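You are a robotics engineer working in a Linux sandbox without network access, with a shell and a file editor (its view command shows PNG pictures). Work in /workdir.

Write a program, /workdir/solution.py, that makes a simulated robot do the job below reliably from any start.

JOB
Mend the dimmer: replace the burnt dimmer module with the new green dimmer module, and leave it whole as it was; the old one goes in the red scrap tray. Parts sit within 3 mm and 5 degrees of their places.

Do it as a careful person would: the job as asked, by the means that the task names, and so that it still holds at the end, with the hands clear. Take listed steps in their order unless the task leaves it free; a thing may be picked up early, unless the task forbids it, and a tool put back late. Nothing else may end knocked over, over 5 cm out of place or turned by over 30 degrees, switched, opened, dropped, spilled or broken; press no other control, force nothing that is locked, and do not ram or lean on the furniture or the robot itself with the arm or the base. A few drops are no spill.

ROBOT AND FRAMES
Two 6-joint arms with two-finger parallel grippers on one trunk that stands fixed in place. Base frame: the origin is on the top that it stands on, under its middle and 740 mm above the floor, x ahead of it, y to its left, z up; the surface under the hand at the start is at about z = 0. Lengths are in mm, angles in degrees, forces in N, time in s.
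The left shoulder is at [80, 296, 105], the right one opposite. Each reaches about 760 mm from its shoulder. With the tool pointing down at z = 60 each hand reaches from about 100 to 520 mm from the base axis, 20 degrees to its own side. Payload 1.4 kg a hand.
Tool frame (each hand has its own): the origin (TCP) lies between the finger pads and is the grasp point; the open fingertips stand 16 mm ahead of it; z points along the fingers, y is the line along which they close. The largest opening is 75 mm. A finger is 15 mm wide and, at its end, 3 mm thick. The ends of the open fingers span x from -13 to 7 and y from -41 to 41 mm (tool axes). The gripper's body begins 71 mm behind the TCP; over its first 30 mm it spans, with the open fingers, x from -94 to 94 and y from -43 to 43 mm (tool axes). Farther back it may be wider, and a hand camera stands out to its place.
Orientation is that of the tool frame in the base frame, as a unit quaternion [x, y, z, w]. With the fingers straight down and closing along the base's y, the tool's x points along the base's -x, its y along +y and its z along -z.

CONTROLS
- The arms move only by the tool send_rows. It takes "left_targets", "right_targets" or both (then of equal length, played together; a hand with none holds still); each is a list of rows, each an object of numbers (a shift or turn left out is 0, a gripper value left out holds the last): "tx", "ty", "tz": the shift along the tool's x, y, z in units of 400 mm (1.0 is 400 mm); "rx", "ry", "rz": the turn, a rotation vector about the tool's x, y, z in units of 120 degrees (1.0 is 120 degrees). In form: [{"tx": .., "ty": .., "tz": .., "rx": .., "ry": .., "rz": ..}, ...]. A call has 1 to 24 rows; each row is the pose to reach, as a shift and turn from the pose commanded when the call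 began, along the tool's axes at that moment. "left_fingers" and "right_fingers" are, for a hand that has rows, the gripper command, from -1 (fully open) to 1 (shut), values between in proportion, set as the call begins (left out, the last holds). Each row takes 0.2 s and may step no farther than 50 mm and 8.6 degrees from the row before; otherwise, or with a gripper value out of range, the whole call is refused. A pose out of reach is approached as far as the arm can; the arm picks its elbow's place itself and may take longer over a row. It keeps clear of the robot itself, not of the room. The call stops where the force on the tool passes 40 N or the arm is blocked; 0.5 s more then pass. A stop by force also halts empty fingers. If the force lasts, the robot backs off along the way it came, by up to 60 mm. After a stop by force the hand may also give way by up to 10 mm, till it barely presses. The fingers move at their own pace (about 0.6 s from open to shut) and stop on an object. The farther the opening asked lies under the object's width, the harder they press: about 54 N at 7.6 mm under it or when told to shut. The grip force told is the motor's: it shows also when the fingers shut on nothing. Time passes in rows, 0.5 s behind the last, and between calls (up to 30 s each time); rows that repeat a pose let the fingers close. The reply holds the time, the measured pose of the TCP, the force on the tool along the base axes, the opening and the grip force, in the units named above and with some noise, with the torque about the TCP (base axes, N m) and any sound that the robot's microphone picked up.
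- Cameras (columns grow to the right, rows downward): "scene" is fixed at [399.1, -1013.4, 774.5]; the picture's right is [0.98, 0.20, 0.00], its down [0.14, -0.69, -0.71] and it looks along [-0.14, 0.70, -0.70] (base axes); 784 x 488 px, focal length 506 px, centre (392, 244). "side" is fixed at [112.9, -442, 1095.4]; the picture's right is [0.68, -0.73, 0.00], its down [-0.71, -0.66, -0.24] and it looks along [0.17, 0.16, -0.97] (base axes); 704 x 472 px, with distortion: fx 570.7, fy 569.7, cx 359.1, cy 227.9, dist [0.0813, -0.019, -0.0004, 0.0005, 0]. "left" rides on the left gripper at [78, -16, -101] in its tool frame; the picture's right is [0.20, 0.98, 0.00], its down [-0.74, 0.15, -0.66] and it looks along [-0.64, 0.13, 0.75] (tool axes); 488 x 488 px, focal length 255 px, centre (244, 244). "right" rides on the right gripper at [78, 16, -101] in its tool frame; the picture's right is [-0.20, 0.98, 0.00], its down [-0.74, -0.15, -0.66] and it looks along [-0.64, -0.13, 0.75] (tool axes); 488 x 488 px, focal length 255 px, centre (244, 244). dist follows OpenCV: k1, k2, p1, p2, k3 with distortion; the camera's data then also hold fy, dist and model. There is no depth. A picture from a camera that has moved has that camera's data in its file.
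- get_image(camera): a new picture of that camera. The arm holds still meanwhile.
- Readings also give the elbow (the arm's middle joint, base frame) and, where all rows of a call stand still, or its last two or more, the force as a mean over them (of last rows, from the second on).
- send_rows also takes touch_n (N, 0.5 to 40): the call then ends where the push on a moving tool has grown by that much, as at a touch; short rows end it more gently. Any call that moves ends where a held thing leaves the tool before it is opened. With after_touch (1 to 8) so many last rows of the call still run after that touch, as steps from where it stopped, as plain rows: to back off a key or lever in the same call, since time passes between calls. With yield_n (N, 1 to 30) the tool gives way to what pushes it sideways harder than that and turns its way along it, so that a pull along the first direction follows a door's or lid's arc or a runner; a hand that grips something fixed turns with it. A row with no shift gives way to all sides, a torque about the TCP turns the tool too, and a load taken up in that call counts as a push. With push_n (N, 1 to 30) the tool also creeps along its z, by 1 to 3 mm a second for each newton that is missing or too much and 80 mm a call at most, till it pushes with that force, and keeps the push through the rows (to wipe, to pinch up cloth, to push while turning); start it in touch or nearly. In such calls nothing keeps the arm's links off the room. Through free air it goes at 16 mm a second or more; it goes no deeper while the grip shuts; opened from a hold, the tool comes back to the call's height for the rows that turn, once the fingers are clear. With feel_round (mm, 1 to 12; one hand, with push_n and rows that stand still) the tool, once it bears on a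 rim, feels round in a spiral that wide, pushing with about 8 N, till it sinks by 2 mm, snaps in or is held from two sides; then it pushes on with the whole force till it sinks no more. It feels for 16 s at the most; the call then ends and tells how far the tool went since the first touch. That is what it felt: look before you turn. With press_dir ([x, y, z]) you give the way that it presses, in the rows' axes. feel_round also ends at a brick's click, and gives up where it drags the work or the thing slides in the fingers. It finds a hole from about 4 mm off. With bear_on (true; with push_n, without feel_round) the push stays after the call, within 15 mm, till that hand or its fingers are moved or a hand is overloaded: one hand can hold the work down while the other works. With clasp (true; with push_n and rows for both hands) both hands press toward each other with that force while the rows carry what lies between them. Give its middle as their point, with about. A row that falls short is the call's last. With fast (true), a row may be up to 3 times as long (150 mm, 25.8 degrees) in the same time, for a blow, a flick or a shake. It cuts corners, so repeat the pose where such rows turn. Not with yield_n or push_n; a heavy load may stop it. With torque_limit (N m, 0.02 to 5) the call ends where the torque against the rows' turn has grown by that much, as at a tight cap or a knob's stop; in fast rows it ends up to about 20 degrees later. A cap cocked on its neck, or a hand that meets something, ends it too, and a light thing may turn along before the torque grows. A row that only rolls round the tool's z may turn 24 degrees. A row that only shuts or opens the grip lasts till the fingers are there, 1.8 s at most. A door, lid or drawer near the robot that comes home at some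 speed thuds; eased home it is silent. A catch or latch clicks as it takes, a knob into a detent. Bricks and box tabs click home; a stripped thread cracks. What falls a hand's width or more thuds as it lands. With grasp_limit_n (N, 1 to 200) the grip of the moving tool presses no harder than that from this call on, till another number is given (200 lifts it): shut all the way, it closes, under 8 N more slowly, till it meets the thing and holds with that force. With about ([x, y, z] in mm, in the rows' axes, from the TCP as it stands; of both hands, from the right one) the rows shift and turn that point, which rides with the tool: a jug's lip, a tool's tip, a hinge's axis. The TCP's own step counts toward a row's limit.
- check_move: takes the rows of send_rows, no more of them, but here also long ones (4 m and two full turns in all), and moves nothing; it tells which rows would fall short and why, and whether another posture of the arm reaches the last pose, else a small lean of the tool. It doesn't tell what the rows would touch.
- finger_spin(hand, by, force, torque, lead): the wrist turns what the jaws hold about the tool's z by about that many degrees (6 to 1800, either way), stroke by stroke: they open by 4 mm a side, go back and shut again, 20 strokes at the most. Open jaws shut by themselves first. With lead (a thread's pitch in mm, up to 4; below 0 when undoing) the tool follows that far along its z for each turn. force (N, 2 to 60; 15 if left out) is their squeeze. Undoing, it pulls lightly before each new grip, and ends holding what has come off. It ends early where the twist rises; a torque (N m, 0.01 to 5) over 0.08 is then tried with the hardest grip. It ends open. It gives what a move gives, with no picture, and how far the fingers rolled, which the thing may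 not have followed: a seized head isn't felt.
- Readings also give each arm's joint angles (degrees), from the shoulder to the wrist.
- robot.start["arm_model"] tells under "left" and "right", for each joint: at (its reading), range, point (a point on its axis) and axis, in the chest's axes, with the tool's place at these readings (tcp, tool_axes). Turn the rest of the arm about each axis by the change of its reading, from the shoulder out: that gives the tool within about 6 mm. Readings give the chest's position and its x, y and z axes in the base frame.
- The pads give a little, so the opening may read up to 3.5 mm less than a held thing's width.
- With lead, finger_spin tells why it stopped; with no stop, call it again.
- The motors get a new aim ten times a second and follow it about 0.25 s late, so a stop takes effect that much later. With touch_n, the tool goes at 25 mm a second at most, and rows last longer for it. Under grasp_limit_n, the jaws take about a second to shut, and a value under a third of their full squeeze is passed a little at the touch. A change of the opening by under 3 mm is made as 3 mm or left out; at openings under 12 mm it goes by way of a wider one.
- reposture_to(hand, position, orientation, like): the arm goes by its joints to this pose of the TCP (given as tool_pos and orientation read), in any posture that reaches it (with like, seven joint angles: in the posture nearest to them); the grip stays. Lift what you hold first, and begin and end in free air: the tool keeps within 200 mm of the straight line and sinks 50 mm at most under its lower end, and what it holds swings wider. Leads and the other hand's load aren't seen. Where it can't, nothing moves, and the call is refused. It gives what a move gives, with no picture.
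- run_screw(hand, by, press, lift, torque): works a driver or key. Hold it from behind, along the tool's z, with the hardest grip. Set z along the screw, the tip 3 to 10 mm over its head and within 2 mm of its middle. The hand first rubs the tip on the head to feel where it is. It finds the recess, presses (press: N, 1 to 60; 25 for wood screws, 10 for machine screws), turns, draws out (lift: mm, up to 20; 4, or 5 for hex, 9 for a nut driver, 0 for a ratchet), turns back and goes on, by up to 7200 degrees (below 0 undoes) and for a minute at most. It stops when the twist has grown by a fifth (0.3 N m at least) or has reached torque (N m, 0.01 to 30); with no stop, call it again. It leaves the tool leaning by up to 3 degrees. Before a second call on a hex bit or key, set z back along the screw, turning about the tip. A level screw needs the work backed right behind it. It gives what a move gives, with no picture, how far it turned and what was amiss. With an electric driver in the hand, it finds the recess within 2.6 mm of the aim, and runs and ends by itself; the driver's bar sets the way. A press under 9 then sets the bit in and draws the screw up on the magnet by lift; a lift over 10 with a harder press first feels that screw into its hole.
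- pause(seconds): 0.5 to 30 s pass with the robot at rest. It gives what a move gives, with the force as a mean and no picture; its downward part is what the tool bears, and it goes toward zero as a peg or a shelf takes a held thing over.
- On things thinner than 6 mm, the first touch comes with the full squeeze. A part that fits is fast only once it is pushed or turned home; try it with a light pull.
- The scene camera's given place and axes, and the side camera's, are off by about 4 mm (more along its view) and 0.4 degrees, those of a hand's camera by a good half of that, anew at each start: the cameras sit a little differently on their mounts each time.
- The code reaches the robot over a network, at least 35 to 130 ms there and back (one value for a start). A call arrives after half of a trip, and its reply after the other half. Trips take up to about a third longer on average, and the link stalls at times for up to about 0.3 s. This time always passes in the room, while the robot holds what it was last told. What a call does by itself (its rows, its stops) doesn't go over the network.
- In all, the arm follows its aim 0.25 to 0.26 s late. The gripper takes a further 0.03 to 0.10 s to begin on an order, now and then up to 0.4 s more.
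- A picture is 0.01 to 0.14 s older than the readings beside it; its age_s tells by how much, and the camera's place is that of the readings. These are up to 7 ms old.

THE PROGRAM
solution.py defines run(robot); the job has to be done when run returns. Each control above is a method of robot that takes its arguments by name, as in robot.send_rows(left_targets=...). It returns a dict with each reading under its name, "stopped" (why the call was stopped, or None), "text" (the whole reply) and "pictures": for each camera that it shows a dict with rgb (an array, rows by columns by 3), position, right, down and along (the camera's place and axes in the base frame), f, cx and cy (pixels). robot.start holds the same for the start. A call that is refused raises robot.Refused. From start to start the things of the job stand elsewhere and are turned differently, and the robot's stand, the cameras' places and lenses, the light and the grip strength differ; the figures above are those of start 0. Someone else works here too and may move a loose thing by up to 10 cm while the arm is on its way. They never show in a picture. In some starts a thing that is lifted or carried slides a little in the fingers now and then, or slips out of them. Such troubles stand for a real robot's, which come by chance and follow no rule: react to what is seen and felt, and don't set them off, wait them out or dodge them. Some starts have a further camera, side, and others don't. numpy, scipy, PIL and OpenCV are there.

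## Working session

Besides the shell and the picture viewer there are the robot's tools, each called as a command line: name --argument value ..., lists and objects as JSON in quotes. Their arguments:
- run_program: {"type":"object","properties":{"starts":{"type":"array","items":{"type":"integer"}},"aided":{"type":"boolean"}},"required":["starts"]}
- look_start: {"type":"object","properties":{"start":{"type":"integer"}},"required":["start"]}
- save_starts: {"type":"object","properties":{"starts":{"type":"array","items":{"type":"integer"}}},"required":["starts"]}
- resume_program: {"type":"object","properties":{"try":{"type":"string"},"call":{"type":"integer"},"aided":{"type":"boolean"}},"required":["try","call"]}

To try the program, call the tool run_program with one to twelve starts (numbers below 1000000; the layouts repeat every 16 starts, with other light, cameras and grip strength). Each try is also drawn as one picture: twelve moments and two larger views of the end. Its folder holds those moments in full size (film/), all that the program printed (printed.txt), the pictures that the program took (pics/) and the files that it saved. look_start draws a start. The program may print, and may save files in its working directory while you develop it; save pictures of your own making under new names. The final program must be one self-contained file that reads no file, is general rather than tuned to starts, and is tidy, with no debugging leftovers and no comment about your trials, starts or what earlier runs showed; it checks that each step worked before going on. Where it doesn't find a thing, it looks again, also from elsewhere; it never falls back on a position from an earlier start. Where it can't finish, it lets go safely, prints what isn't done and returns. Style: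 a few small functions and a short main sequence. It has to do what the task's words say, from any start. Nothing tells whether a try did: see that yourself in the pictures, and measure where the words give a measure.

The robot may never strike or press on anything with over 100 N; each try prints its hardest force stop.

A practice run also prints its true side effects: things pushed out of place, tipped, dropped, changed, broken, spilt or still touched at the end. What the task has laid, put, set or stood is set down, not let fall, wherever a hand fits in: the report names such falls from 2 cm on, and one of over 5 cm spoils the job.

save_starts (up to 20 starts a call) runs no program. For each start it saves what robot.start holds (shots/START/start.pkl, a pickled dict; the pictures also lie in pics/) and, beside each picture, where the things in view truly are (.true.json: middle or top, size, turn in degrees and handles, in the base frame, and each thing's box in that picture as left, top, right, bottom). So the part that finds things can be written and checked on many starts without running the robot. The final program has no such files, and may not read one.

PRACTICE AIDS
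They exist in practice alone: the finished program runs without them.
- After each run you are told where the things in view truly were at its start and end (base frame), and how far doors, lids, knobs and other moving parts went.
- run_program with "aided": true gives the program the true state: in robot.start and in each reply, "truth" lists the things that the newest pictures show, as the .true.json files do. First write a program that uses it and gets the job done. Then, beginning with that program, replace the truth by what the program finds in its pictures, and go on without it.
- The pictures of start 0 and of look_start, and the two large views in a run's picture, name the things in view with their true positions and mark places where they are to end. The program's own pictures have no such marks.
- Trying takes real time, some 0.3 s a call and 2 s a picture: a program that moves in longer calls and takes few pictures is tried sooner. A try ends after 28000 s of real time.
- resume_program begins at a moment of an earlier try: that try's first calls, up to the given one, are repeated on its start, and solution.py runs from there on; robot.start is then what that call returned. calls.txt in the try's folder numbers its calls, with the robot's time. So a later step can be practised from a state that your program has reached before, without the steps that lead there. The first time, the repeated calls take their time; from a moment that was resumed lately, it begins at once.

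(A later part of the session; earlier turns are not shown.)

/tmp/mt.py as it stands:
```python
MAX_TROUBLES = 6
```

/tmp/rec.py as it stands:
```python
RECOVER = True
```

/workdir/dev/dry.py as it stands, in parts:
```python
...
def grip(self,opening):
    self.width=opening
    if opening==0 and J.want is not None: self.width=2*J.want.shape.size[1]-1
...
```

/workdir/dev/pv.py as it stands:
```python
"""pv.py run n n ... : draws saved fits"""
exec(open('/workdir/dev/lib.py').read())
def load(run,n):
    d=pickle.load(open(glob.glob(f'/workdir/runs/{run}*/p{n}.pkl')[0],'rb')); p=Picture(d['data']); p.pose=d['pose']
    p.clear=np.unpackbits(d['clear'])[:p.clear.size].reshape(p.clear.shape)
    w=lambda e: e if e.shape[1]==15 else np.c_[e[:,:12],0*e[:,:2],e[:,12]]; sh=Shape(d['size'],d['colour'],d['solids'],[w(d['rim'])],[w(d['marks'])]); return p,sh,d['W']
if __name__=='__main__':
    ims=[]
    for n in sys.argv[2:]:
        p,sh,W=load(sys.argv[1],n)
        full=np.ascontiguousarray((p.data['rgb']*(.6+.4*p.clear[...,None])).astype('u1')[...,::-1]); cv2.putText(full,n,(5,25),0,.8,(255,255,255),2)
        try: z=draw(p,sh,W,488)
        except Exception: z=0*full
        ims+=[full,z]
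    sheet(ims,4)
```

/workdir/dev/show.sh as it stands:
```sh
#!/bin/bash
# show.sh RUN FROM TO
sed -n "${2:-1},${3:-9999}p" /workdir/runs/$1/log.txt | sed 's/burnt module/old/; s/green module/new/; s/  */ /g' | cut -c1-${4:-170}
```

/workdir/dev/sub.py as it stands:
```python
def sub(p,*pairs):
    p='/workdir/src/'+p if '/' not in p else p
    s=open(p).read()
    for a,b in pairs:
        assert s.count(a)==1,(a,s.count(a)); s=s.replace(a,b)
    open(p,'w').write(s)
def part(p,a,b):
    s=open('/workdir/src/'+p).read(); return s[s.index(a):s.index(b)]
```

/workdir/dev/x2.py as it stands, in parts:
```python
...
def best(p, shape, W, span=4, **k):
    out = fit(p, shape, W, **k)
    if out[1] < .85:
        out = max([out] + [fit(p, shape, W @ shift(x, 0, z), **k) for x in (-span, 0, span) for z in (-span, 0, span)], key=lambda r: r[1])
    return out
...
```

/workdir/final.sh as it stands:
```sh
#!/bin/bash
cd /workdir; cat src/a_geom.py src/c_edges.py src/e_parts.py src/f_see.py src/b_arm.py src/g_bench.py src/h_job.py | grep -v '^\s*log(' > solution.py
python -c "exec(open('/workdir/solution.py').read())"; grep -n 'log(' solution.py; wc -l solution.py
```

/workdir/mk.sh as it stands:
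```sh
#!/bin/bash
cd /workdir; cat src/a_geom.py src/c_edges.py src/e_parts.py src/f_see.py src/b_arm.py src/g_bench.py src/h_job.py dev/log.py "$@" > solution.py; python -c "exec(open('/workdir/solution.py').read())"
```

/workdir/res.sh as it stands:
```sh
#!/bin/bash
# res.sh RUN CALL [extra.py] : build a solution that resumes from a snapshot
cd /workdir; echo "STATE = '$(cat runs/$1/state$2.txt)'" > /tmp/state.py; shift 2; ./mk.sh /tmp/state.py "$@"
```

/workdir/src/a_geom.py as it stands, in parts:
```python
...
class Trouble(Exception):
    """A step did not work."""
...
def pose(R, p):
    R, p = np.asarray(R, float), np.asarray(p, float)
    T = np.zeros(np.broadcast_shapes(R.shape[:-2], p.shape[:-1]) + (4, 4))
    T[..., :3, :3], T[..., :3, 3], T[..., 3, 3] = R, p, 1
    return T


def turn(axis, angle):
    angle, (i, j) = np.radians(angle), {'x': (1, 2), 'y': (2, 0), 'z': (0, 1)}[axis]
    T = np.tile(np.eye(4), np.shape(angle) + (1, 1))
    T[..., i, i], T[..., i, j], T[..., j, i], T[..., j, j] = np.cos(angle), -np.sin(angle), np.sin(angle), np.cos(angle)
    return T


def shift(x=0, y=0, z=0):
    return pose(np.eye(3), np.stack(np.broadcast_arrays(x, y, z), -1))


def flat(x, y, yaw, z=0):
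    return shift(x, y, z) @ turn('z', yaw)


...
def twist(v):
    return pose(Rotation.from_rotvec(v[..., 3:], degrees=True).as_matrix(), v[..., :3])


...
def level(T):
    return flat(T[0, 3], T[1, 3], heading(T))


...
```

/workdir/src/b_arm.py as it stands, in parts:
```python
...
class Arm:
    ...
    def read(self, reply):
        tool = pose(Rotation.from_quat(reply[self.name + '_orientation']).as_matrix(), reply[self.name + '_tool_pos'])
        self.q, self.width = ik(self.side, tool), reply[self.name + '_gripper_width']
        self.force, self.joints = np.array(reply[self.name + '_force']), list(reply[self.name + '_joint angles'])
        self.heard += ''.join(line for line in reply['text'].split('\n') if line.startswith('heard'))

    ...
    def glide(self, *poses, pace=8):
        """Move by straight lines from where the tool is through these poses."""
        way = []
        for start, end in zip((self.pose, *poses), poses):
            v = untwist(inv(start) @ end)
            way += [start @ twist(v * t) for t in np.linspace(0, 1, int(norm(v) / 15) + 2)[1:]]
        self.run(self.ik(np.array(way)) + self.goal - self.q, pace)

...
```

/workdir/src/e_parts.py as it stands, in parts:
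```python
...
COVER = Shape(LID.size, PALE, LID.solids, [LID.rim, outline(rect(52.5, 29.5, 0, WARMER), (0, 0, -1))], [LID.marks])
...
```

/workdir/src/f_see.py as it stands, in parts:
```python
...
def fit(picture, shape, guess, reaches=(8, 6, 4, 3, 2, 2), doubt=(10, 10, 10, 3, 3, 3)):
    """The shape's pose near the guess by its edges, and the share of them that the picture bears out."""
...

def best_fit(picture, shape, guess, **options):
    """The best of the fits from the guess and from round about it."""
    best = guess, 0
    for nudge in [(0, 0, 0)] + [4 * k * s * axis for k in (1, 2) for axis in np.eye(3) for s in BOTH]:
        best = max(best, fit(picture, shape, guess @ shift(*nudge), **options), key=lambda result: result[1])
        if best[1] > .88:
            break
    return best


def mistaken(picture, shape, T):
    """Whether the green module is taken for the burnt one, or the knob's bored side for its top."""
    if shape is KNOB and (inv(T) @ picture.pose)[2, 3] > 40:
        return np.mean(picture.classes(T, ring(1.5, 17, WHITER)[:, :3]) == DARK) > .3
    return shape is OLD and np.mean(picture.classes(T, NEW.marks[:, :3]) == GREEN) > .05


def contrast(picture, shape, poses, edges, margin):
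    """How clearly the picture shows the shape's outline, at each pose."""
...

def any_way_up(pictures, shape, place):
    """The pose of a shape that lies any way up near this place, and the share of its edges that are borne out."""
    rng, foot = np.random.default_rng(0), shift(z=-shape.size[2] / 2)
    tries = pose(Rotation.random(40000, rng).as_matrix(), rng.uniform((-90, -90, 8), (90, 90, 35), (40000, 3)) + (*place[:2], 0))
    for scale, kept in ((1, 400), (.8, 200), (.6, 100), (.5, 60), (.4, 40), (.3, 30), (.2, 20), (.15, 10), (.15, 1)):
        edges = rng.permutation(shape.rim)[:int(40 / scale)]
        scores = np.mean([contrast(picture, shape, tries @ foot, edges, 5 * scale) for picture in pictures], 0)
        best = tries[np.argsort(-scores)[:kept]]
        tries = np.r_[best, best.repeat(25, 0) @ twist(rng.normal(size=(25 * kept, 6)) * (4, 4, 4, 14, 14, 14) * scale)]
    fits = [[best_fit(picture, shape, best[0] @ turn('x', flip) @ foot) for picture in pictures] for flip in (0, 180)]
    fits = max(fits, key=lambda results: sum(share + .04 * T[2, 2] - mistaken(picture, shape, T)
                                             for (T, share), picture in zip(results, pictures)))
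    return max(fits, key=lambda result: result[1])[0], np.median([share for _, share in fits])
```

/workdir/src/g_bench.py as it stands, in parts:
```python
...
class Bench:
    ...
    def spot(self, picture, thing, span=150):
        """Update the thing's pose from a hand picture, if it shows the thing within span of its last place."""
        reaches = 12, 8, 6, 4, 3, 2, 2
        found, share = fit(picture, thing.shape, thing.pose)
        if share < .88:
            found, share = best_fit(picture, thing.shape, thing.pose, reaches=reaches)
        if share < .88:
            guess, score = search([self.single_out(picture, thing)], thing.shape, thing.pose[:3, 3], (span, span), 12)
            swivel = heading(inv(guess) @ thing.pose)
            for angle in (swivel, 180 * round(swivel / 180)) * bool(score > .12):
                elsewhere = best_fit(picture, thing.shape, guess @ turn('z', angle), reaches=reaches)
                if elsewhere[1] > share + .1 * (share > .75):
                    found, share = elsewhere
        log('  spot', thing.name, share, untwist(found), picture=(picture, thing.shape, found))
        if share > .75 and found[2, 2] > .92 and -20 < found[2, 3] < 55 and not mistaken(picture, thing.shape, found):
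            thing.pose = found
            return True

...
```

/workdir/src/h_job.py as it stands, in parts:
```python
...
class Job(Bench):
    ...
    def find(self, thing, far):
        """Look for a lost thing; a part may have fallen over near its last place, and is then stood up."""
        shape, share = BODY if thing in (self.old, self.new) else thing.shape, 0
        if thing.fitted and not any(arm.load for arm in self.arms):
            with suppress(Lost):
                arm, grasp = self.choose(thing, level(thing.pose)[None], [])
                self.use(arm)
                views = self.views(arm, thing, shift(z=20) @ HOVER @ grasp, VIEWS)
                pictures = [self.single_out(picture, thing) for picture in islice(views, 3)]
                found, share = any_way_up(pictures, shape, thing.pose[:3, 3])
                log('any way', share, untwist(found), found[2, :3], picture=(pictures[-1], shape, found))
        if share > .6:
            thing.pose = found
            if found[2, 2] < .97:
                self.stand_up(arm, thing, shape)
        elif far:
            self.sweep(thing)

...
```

View /workdir/v/m.png

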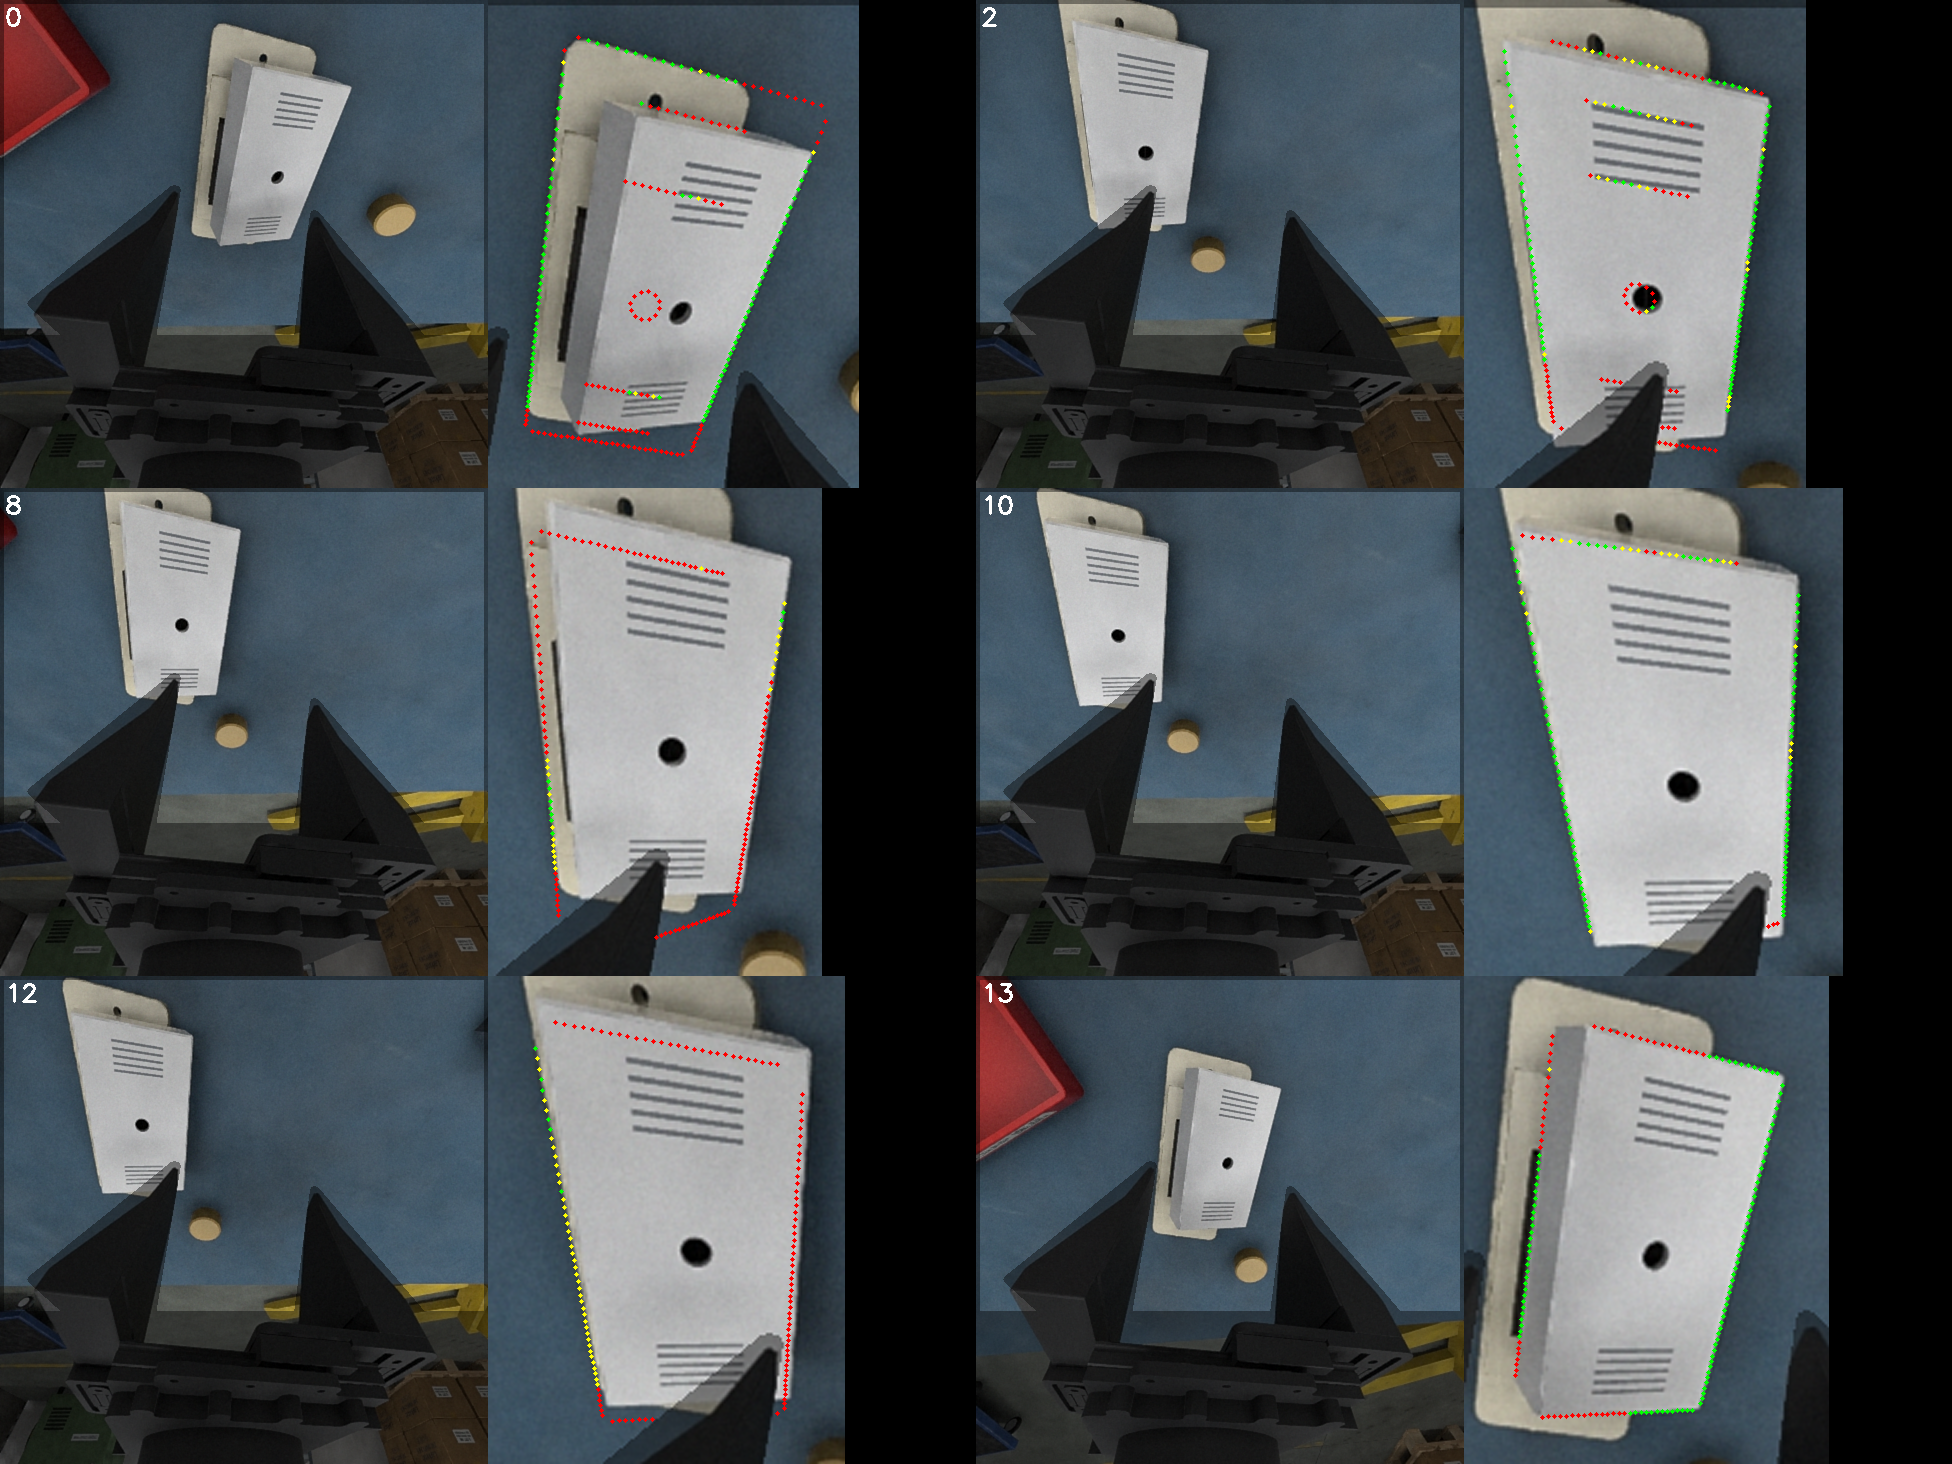

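```bash
cd /workdir; cat > dev/t21.py <<'E'
exec(open('/workdir/dev/pv.py').read().split("if __name__")[0])
def tilted(picture, shape, guess, n=150):
    rng=np.random.default_rng(0); best=guess,0
    for k in range(n):
        g=guess@twist(rng.uniform(-1,1,6)*(20,25,10,30,12,15))
        r=fit(picture,shape,g,(16,12,8,6,4,3,2,2),(15,15,15,10,10,10))
        if r[1]>best[1]: best=r; kk=k
    return best,kk
for n in (0,1,2,3,4,5,6,7,8,10,12,13):
    p,sh,W=load('064_start429',n); t0=time.time()
    (T,s),k=tilted(p,COVER,flat(304,177,-60,18))
    print(n,k,round(s,2),(T@shift(z=13))[:3,3],T[2,:3],round(time.time()-t0,1))
E
python dev/t21.py
```

```text
0 16 0.82 [308.82 195.62  29.11] [ 0.03 -0.36  0.93] 1.4
1 53 0.81 [311.05 192.09  27.9 ] [ 0.03 -0.34  0.94] 1.2
2 101 0.84 [307.98 199.46  28.64] [ 0.03 -0.36  0.93] 1.3
3 8 0.87 [312.56 197.38  28.86] [ 0.02 -0.31  0.95] 1.0
4 18 0.78 [310.09 194.03  28.49] [ 0.03 -0.34  0.94] 1.4
5 101 0.79 [307.15 199.51  28.98] [ 0.03 -0.36  0.93] 1.3
6 124 0.89 [312.05 197.88  28.83] [ 0.02 -0.31  0.95] 1.1
7 78 0.77 [331.76 171.8    2.96] [ 0.03 -0.37  0.93] 1.4
8 139 0.78 [307.83 199.82  28.99] [ 0.03 -0.35  0.94] 1.3
10 139 0.9 [307.16 200.02  30.1 ] [ 0.02 -0.35  0.94] 1.3
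12 79 0.82 [306.9  200.59  31.63] [ 0.01 -0.35  0.94] 1.3
13 139 0.81 [306.72 196.94  30.22] [ 0.02 -0.36  0.93] 1.3
```

```bash
cd /workdir; python - <<'E'
exec(open('dev/sub.py').read())
old=open('src/f_see.py').read(); old=old[old.index('def any_way_up'):]
new='''def any_way_up(pictures, shape, near):
    """Likely poses of a shape that has tumbled near this pose."""
    rng, foot = np.random.default_rng(0), shift(z=-shape.size[2] / 2)
    tries = pose(Rotation.random(40000, rng).as_matrix(), rng.uniform((-90, -90, 8), (90, 90, 35), (40000, 3)) + (*near[:2, 3], 0))
    for scale, kept in ((1, 400), (.8, 200), (.6, 100), (.5, 60), (.4, 40), (.3, 30), (.2, 20), (.15, 10), (.15, 1)):
        edges = rng.permutation(shape.rim)[:int(40 / scale)]
        scores = np.mean([contrast(picture, shape, tries @ foot, edges, 5 * scale) for picture in pictures], 0)
        best = tries[np.argsort(-scores)[:kept]]
        tries = np.r_[best, best.repeat(25, 0) @ twist(rng.normal(size=(25 * kept, 6)) * (4, 4, 4, 14, 14, 14) * scale)]
    return best[0] @ turn('x', (0, 180)) @ foot


def askew(pictures, shape, near):
    """Likely poses of a shape that leans on something near this pose."""
    nudges = np.random.default_rng(0).normal(size=(500, 6)) * (18, 18, 8, 20, 10, 12) + (0, 0, 12, 0, 0, 0)
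    return [best_of(fit(picture, shape, guess, (16, 12, 8, 6, 4, 3, 2, 2), (15, 15, 15, 10, 10, 10))
                    for guess in level(near) @ twist(nudges))[0] for picture in pictures]


def likeliest(pictures, shape, guesses):
    """The pose near one of the guesses that all pictures bear out best, and the share of its edges that they do."""
    fits = [[best_fit(picture, shape, guess) for picture in pictures] for guess in guesses]
    fits = max(fits, key=lambda results: sum(share + .04 * T[2, 2] - mistaken(picture, shape, T)
                                             for (T, share), picture in zip(results, pictures)))
    return best_of(fits)[0], np.median([share for _, share in fits])
'''
sub('f_see.py',(old,new),
('''def best_fit(picture''','''def best_of(fits):
    return max(fits, key=lambda result: result[1])


def best_fit(picture'''),
("max(best, fit(picture, shape, guess @ shift(*nudge), **options), key=lambda result: result[1])","best_of([best, fit(picture, shape, guess @ shift(*nudge), **options)])"))
sub('h_job.py',
("                found, share = any_way_up(pictures, shape, thing.pose[:3, 3])\n",
 "                guesses = (askew if thing is self.cover else any_way_up)(pictures, shape, thing.pose)\n                found, share = likeliest(pictures, shape, guesses)\n"),
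("            if found[2, 2] < .97:\n","            if found[2, 2] < .97 and thing is not self.cover:\n"))
sub('g_bench.py',
("""        if share > .75 and found[2, 2] > .92 and -20 < found[2, 3] < 55 and not mistaken(picture, thing.shape, found):
""","""        upright = found[2, 2] > (.75 if thing.shape is COVER else .92)
        if share > .75 and upright and -20 < found[2, 3] < 55 and not mistaken(picture, thing.shape, found):
"""))
E
./res.sh 063_start429 76 /tmp/rec.py /tmp/mt.py
```

```text
(no output)
```

resume_program --try "063_start429" --call 76 --aided true

```text
start 429: the program ran to its end; ended at 540 s after 203 calls; force stops 0; side effects: none; picture: runs/065_start429/film.png
truly, at the start (base frame, mm): dimmer base middle [365.0, 284.0, 6.0], turned 24.0 degrees; green dimmer module middle [435.0, 413.0, 20.0], turned -78.0 degrees; dimmer cover middle [365.0, 284.0, 21.0], turned 24.0 degrees; dimmer knob middle [365.0, 284.0, 43.0], turned 24.0 degrees; red scrap tray top [134.0, 113.0, 4.0], turned 71.0 degrees; scrap tray middle [134.0, 113.0, 15.0], turned 71.0 degrees; leaflet middle [66.0, 574.0, 133.0], turned 42.0 degrees
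truly, at the end (base frame, mm): dimmer base middle [357.0, 288.0, 6.0], turned 21.0 degrees; green dimmer module middle [358.0, 288.0, 24.0], turned 21.0 degrees; dimmer cover middle [357.0, 288.0, 21.0], turned 21.0 degrees; dimmer knob middle [357.0, 288.0, 43.0], turned 24.0 degrees; burnt dimmer module middle [136.0, 115.0, 24.0], turned -49.0 degrees; red scrap tray top [134.0, 113.0, 4.0], turned 71.0 degrees; leaflet middle [66.0, 574.0, 133.0], turned 42.0 degrees
L30 take the cover off | trouble: the cover is not to be seen
L180 fit the knob | trouble: the knob has moved
calls 279 clock 539.8
```

```bash
cd /workdir; dev/show.sh 065_start429 30 56 170 | grep -v travel; ./res.sh 063_start435 179 /tmp/rec.py /tmp/mt.py
```

```text
trouble: the cover is not to be seen
 at call 106
 true: base [292 177 6] y-57 t0 | new [435 413 20] y-78 t0 | cover [300 194 28] y-56 t21 | knob [403 135 9] y-55 t0 | old [292 177 24] y-57 t0
choose cover [(31, 'left'), (11, 'left'), (-4, 'left'), (-44, 'left'), (-7, 'right'), (-47, 'right')] 
any way 0.81 [307.36 189.29 15.59 -18.93 8.78 -58.59] [ 0.03 -0.34 0.94] [p8]
 true: base [292 177 6] y-57 t0 | new [435 413 20] y-78 t0 | cover [300 194 28] y-56 t21 | knob [403 135 9] y-55 t0 | old [292 177 24] y-57 t0
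choose cover [(63, 'left'), (43, 'left'), (28, 'left'), (-13, 'left'), (-49, 'right'), (-16, 'right')] 
 spot cover 0.81 [305.74 193.91 16.68 -20.13 9.37 -58.35] [p9]
 true: base [292 177 6] y-57 t0 | new [435 413 20] y-78 t0 | cover [300 194 28] y-56 t21 | knob [403 135 9] y-55 t0 | old [292 177 24] y-57 t0
 learn left 223.11 [ -4.8 1. 16.68 -21.17 -1.67 -0.12] [-0.03 -0.19 0. -1.14 1.32 -1.07] 
 offset 0.85 [ -0.19 3.06 42.57 0.26 -179.52 -0.19] [-0.3 -0.8 0.5] [p10]
 true: base [292 177 6] y-57 t0 | new [435 413 20] y-78 t0 | cover [300 194 28] y-56 t21 | knob [403 135 9] y-55 t0 | old [292 177 24] y-57 t0
 miss [-0.17 -3.06 -2.44 0.12 -0.48 0.16] 
 offset 0.77 [ 1.7 0.24 44.79 -0.28 -179.98 0.11] [0.5 0. 1.1] [p11]
 true: base [292 177 6] y-57 t0 | new [435 413 20] y-78 t0 | cover [300 194 28] y-56 t21 | knob [403 135 9] y-55 t0 | old [292 177 24] y-57 t0
 spot cover 0.79 [303.87 192.81 15.97 -21.1 8.47 -58.23] [p12]
 true: base [292 177 6] y-57 t0 | new [435 413 20] y-78 t0 | cover [300 194 28] y-56 t21 | knob [403 135 9] y-55 t0 | old [292 177 24] y-57 t0
 miss [ 0.36 1.2 2.82 0.32 -1.22 0.21] 
take cover left 58.0 [ 2.39 -0.02 1.52 0.12 0.9 -0.55] 
 held cover 0.79 [-2.25 0.44 18.76] [-0.44 0.43 0.69 0.02 -0.22 0.79] 
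park cover 59.85 34.28 [270. 390. 0. 0. 0. -60.] 
```

resume_program --try "063_start435" --call 179 --aided true

```text
start 435: the program ran to its end; ended at 492 s after 83 calls; force stops 1, the hardest at 47 N; side effects: none; picture: runs/066_start435/film.png
truly, at the start (base frame, mm): dimmer base middle [238.0, -284.0, 6.0], turned -100.0 degrees; green dimmer module middle [374.0, -162.0, 20.0], turned -115.0 degrees; dimmer cover middle [238.0, -284.0, 21.0], turned -100.0 degrees; dimmer knob middle [238.0, -284.0, 43.0], turned -100.0 degrees; red scrap tray top [153.0, 42.0, 4.0], turned -13.0 degrees; masking tape middle [359.0, 345.0, 13.0], turned 39.0 degrees; leaflet middle [570.0, -40.0, 133.0], turned -41.0 degrees; bench bin middle [246.0, 486.0, 30.0], turned -47.0 degrees; scrap tray middle [153.0, 42.0, 15.0], turned -13.0 degrees
truly, at the end (base frame, mm): dimmer base middle [241.0, -283.0, 6.0], turned -102.0 degrees; green dimmer module middle [241.0, -283.0, 24.0], turned -102.0 degrees; dimmer cover middle [241.0, -283.0, 21.0], turned -101.0 degrees; dimmer knob middle [241.0, -283.0, 43.0], turned -100.0 degrees; burnt dimmer module middle [156.0, 42.0, 24.0], turned 167.0 degrees; red scrap tray top [153.0, 42.0, 4.0], turned -13.0 degrees; masking tape middle [359.0, 345.0, 13.0], turned 39.0 degrees; bench bin middle [246.0, 486.0, 30.0], turned -47.0 degrees; scrap tray middle [153.0, 42.0, 15.0], turned -13.0 degrees
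L62 put the dimmer back | trouble: the right arm was stopped: stopped in row 8 (right hand): the held thing left the tool; the commanded pose is now the mea
L76 put the dimmer back | trouble: the right arm was stopped: stopped in row 5 (right hand): the held thing left the tool; the commanded pose is now the mea
calls 262 clock 492.3
```

```bash
cd /workdir; cat dev/drop.py
```

```text
MAX_TROUBLES = 9
_take = Job.take
PLAN = [('new', 'x', 65), ('new', 'y', 45), ('cover', 'x', 25), ('knob', 'y', 45), ('old', 'x', -65), ('new', 'x', -50), ('knob', 'x', 30), ('cover', 'y', 35)]
def take(job, thing, *a):
    arm = _take(job, thing, *a)
    if 'drop' not in _S:
        _S['drop'] = PLAN[int(job.robot.start['pictures']['left']['rgb'].sum()) % len(PLAN)]; print('trouble: PLAN', _S['drop'])
    if _S['drop'] and thing is getattr(job, _S['drop'][0]):
        _, axis, angle = _S['drop']; _S['drop'] = None
        job.let_go(); job.use(arm)
        place = job.parking(arm, level(job.dimmer.pose)[None], [job.dimmer])[0]
        ways = shift(z=65) @ place @ turn('z', [0, 180, 90, -90, 0, 180, 90, -90]) @ turn(axis, [angle] * 4 + [-angle] * 4) @ inv(arm.held)
        q = arm.ik(ways); best = np.minimum(slack(q), job.clearance(arm, q, opening=60)).argmax()
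        job.travel(arm, q[best]); arm.grip(75)
        arm.width = 0
        raise Trouble('FORCED DROP')
    return arm
Job.take = take
```

```bash
cd /workdir; cat > dev/drop2.py <<'E'
MAX_TROUBLES = 14
def _drop(job, arm, tag):
    if 'rng' not in _S:
        _S['rng'] = np.random.default_rng(int(job.robot.start['pictures']['left']['rgb'].sum()))
        _S['plan'] = list(_S['rng'].choice(['off knob', 'off cover', 'off burnt module', 'on new module', 'on cover', 'on knob'], 3, replace=False, p=[.2,.25,.1,.15,.15,.15]))
    if tag in _S['plan']:
        _S['plan'].remove(tag); v = _S['rng'].normal(size=6) * (8, 10, 0, 6, 6, 6)
        load = arm.pose @ arm.held
        arm.glide(shift(z=4) @ load @ twist(v) @ inv(arm.held)); arm.grip(75); arm.width = 0
        raise Trouble(f'FORCED DROP {tag} {v.round()}')
_take, _insert = Job.take, Job.insert
def take(job, thing, *a):
    on = thing in job.parts
    arm = _take(job, thing, *a)
    if on: _drop(job, arm, 'off ' + thing.name)
    return arm
def insert(job, arm, *a):
    _drop(job, arm, 'on ' + arm.load.name)
    return _insert(job, arm, *a)
Job.take, Job.insert = take, insert
E
./mk.sh dev/drop2.py; cp -r src old/src_066
```

```text
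(no output)
```

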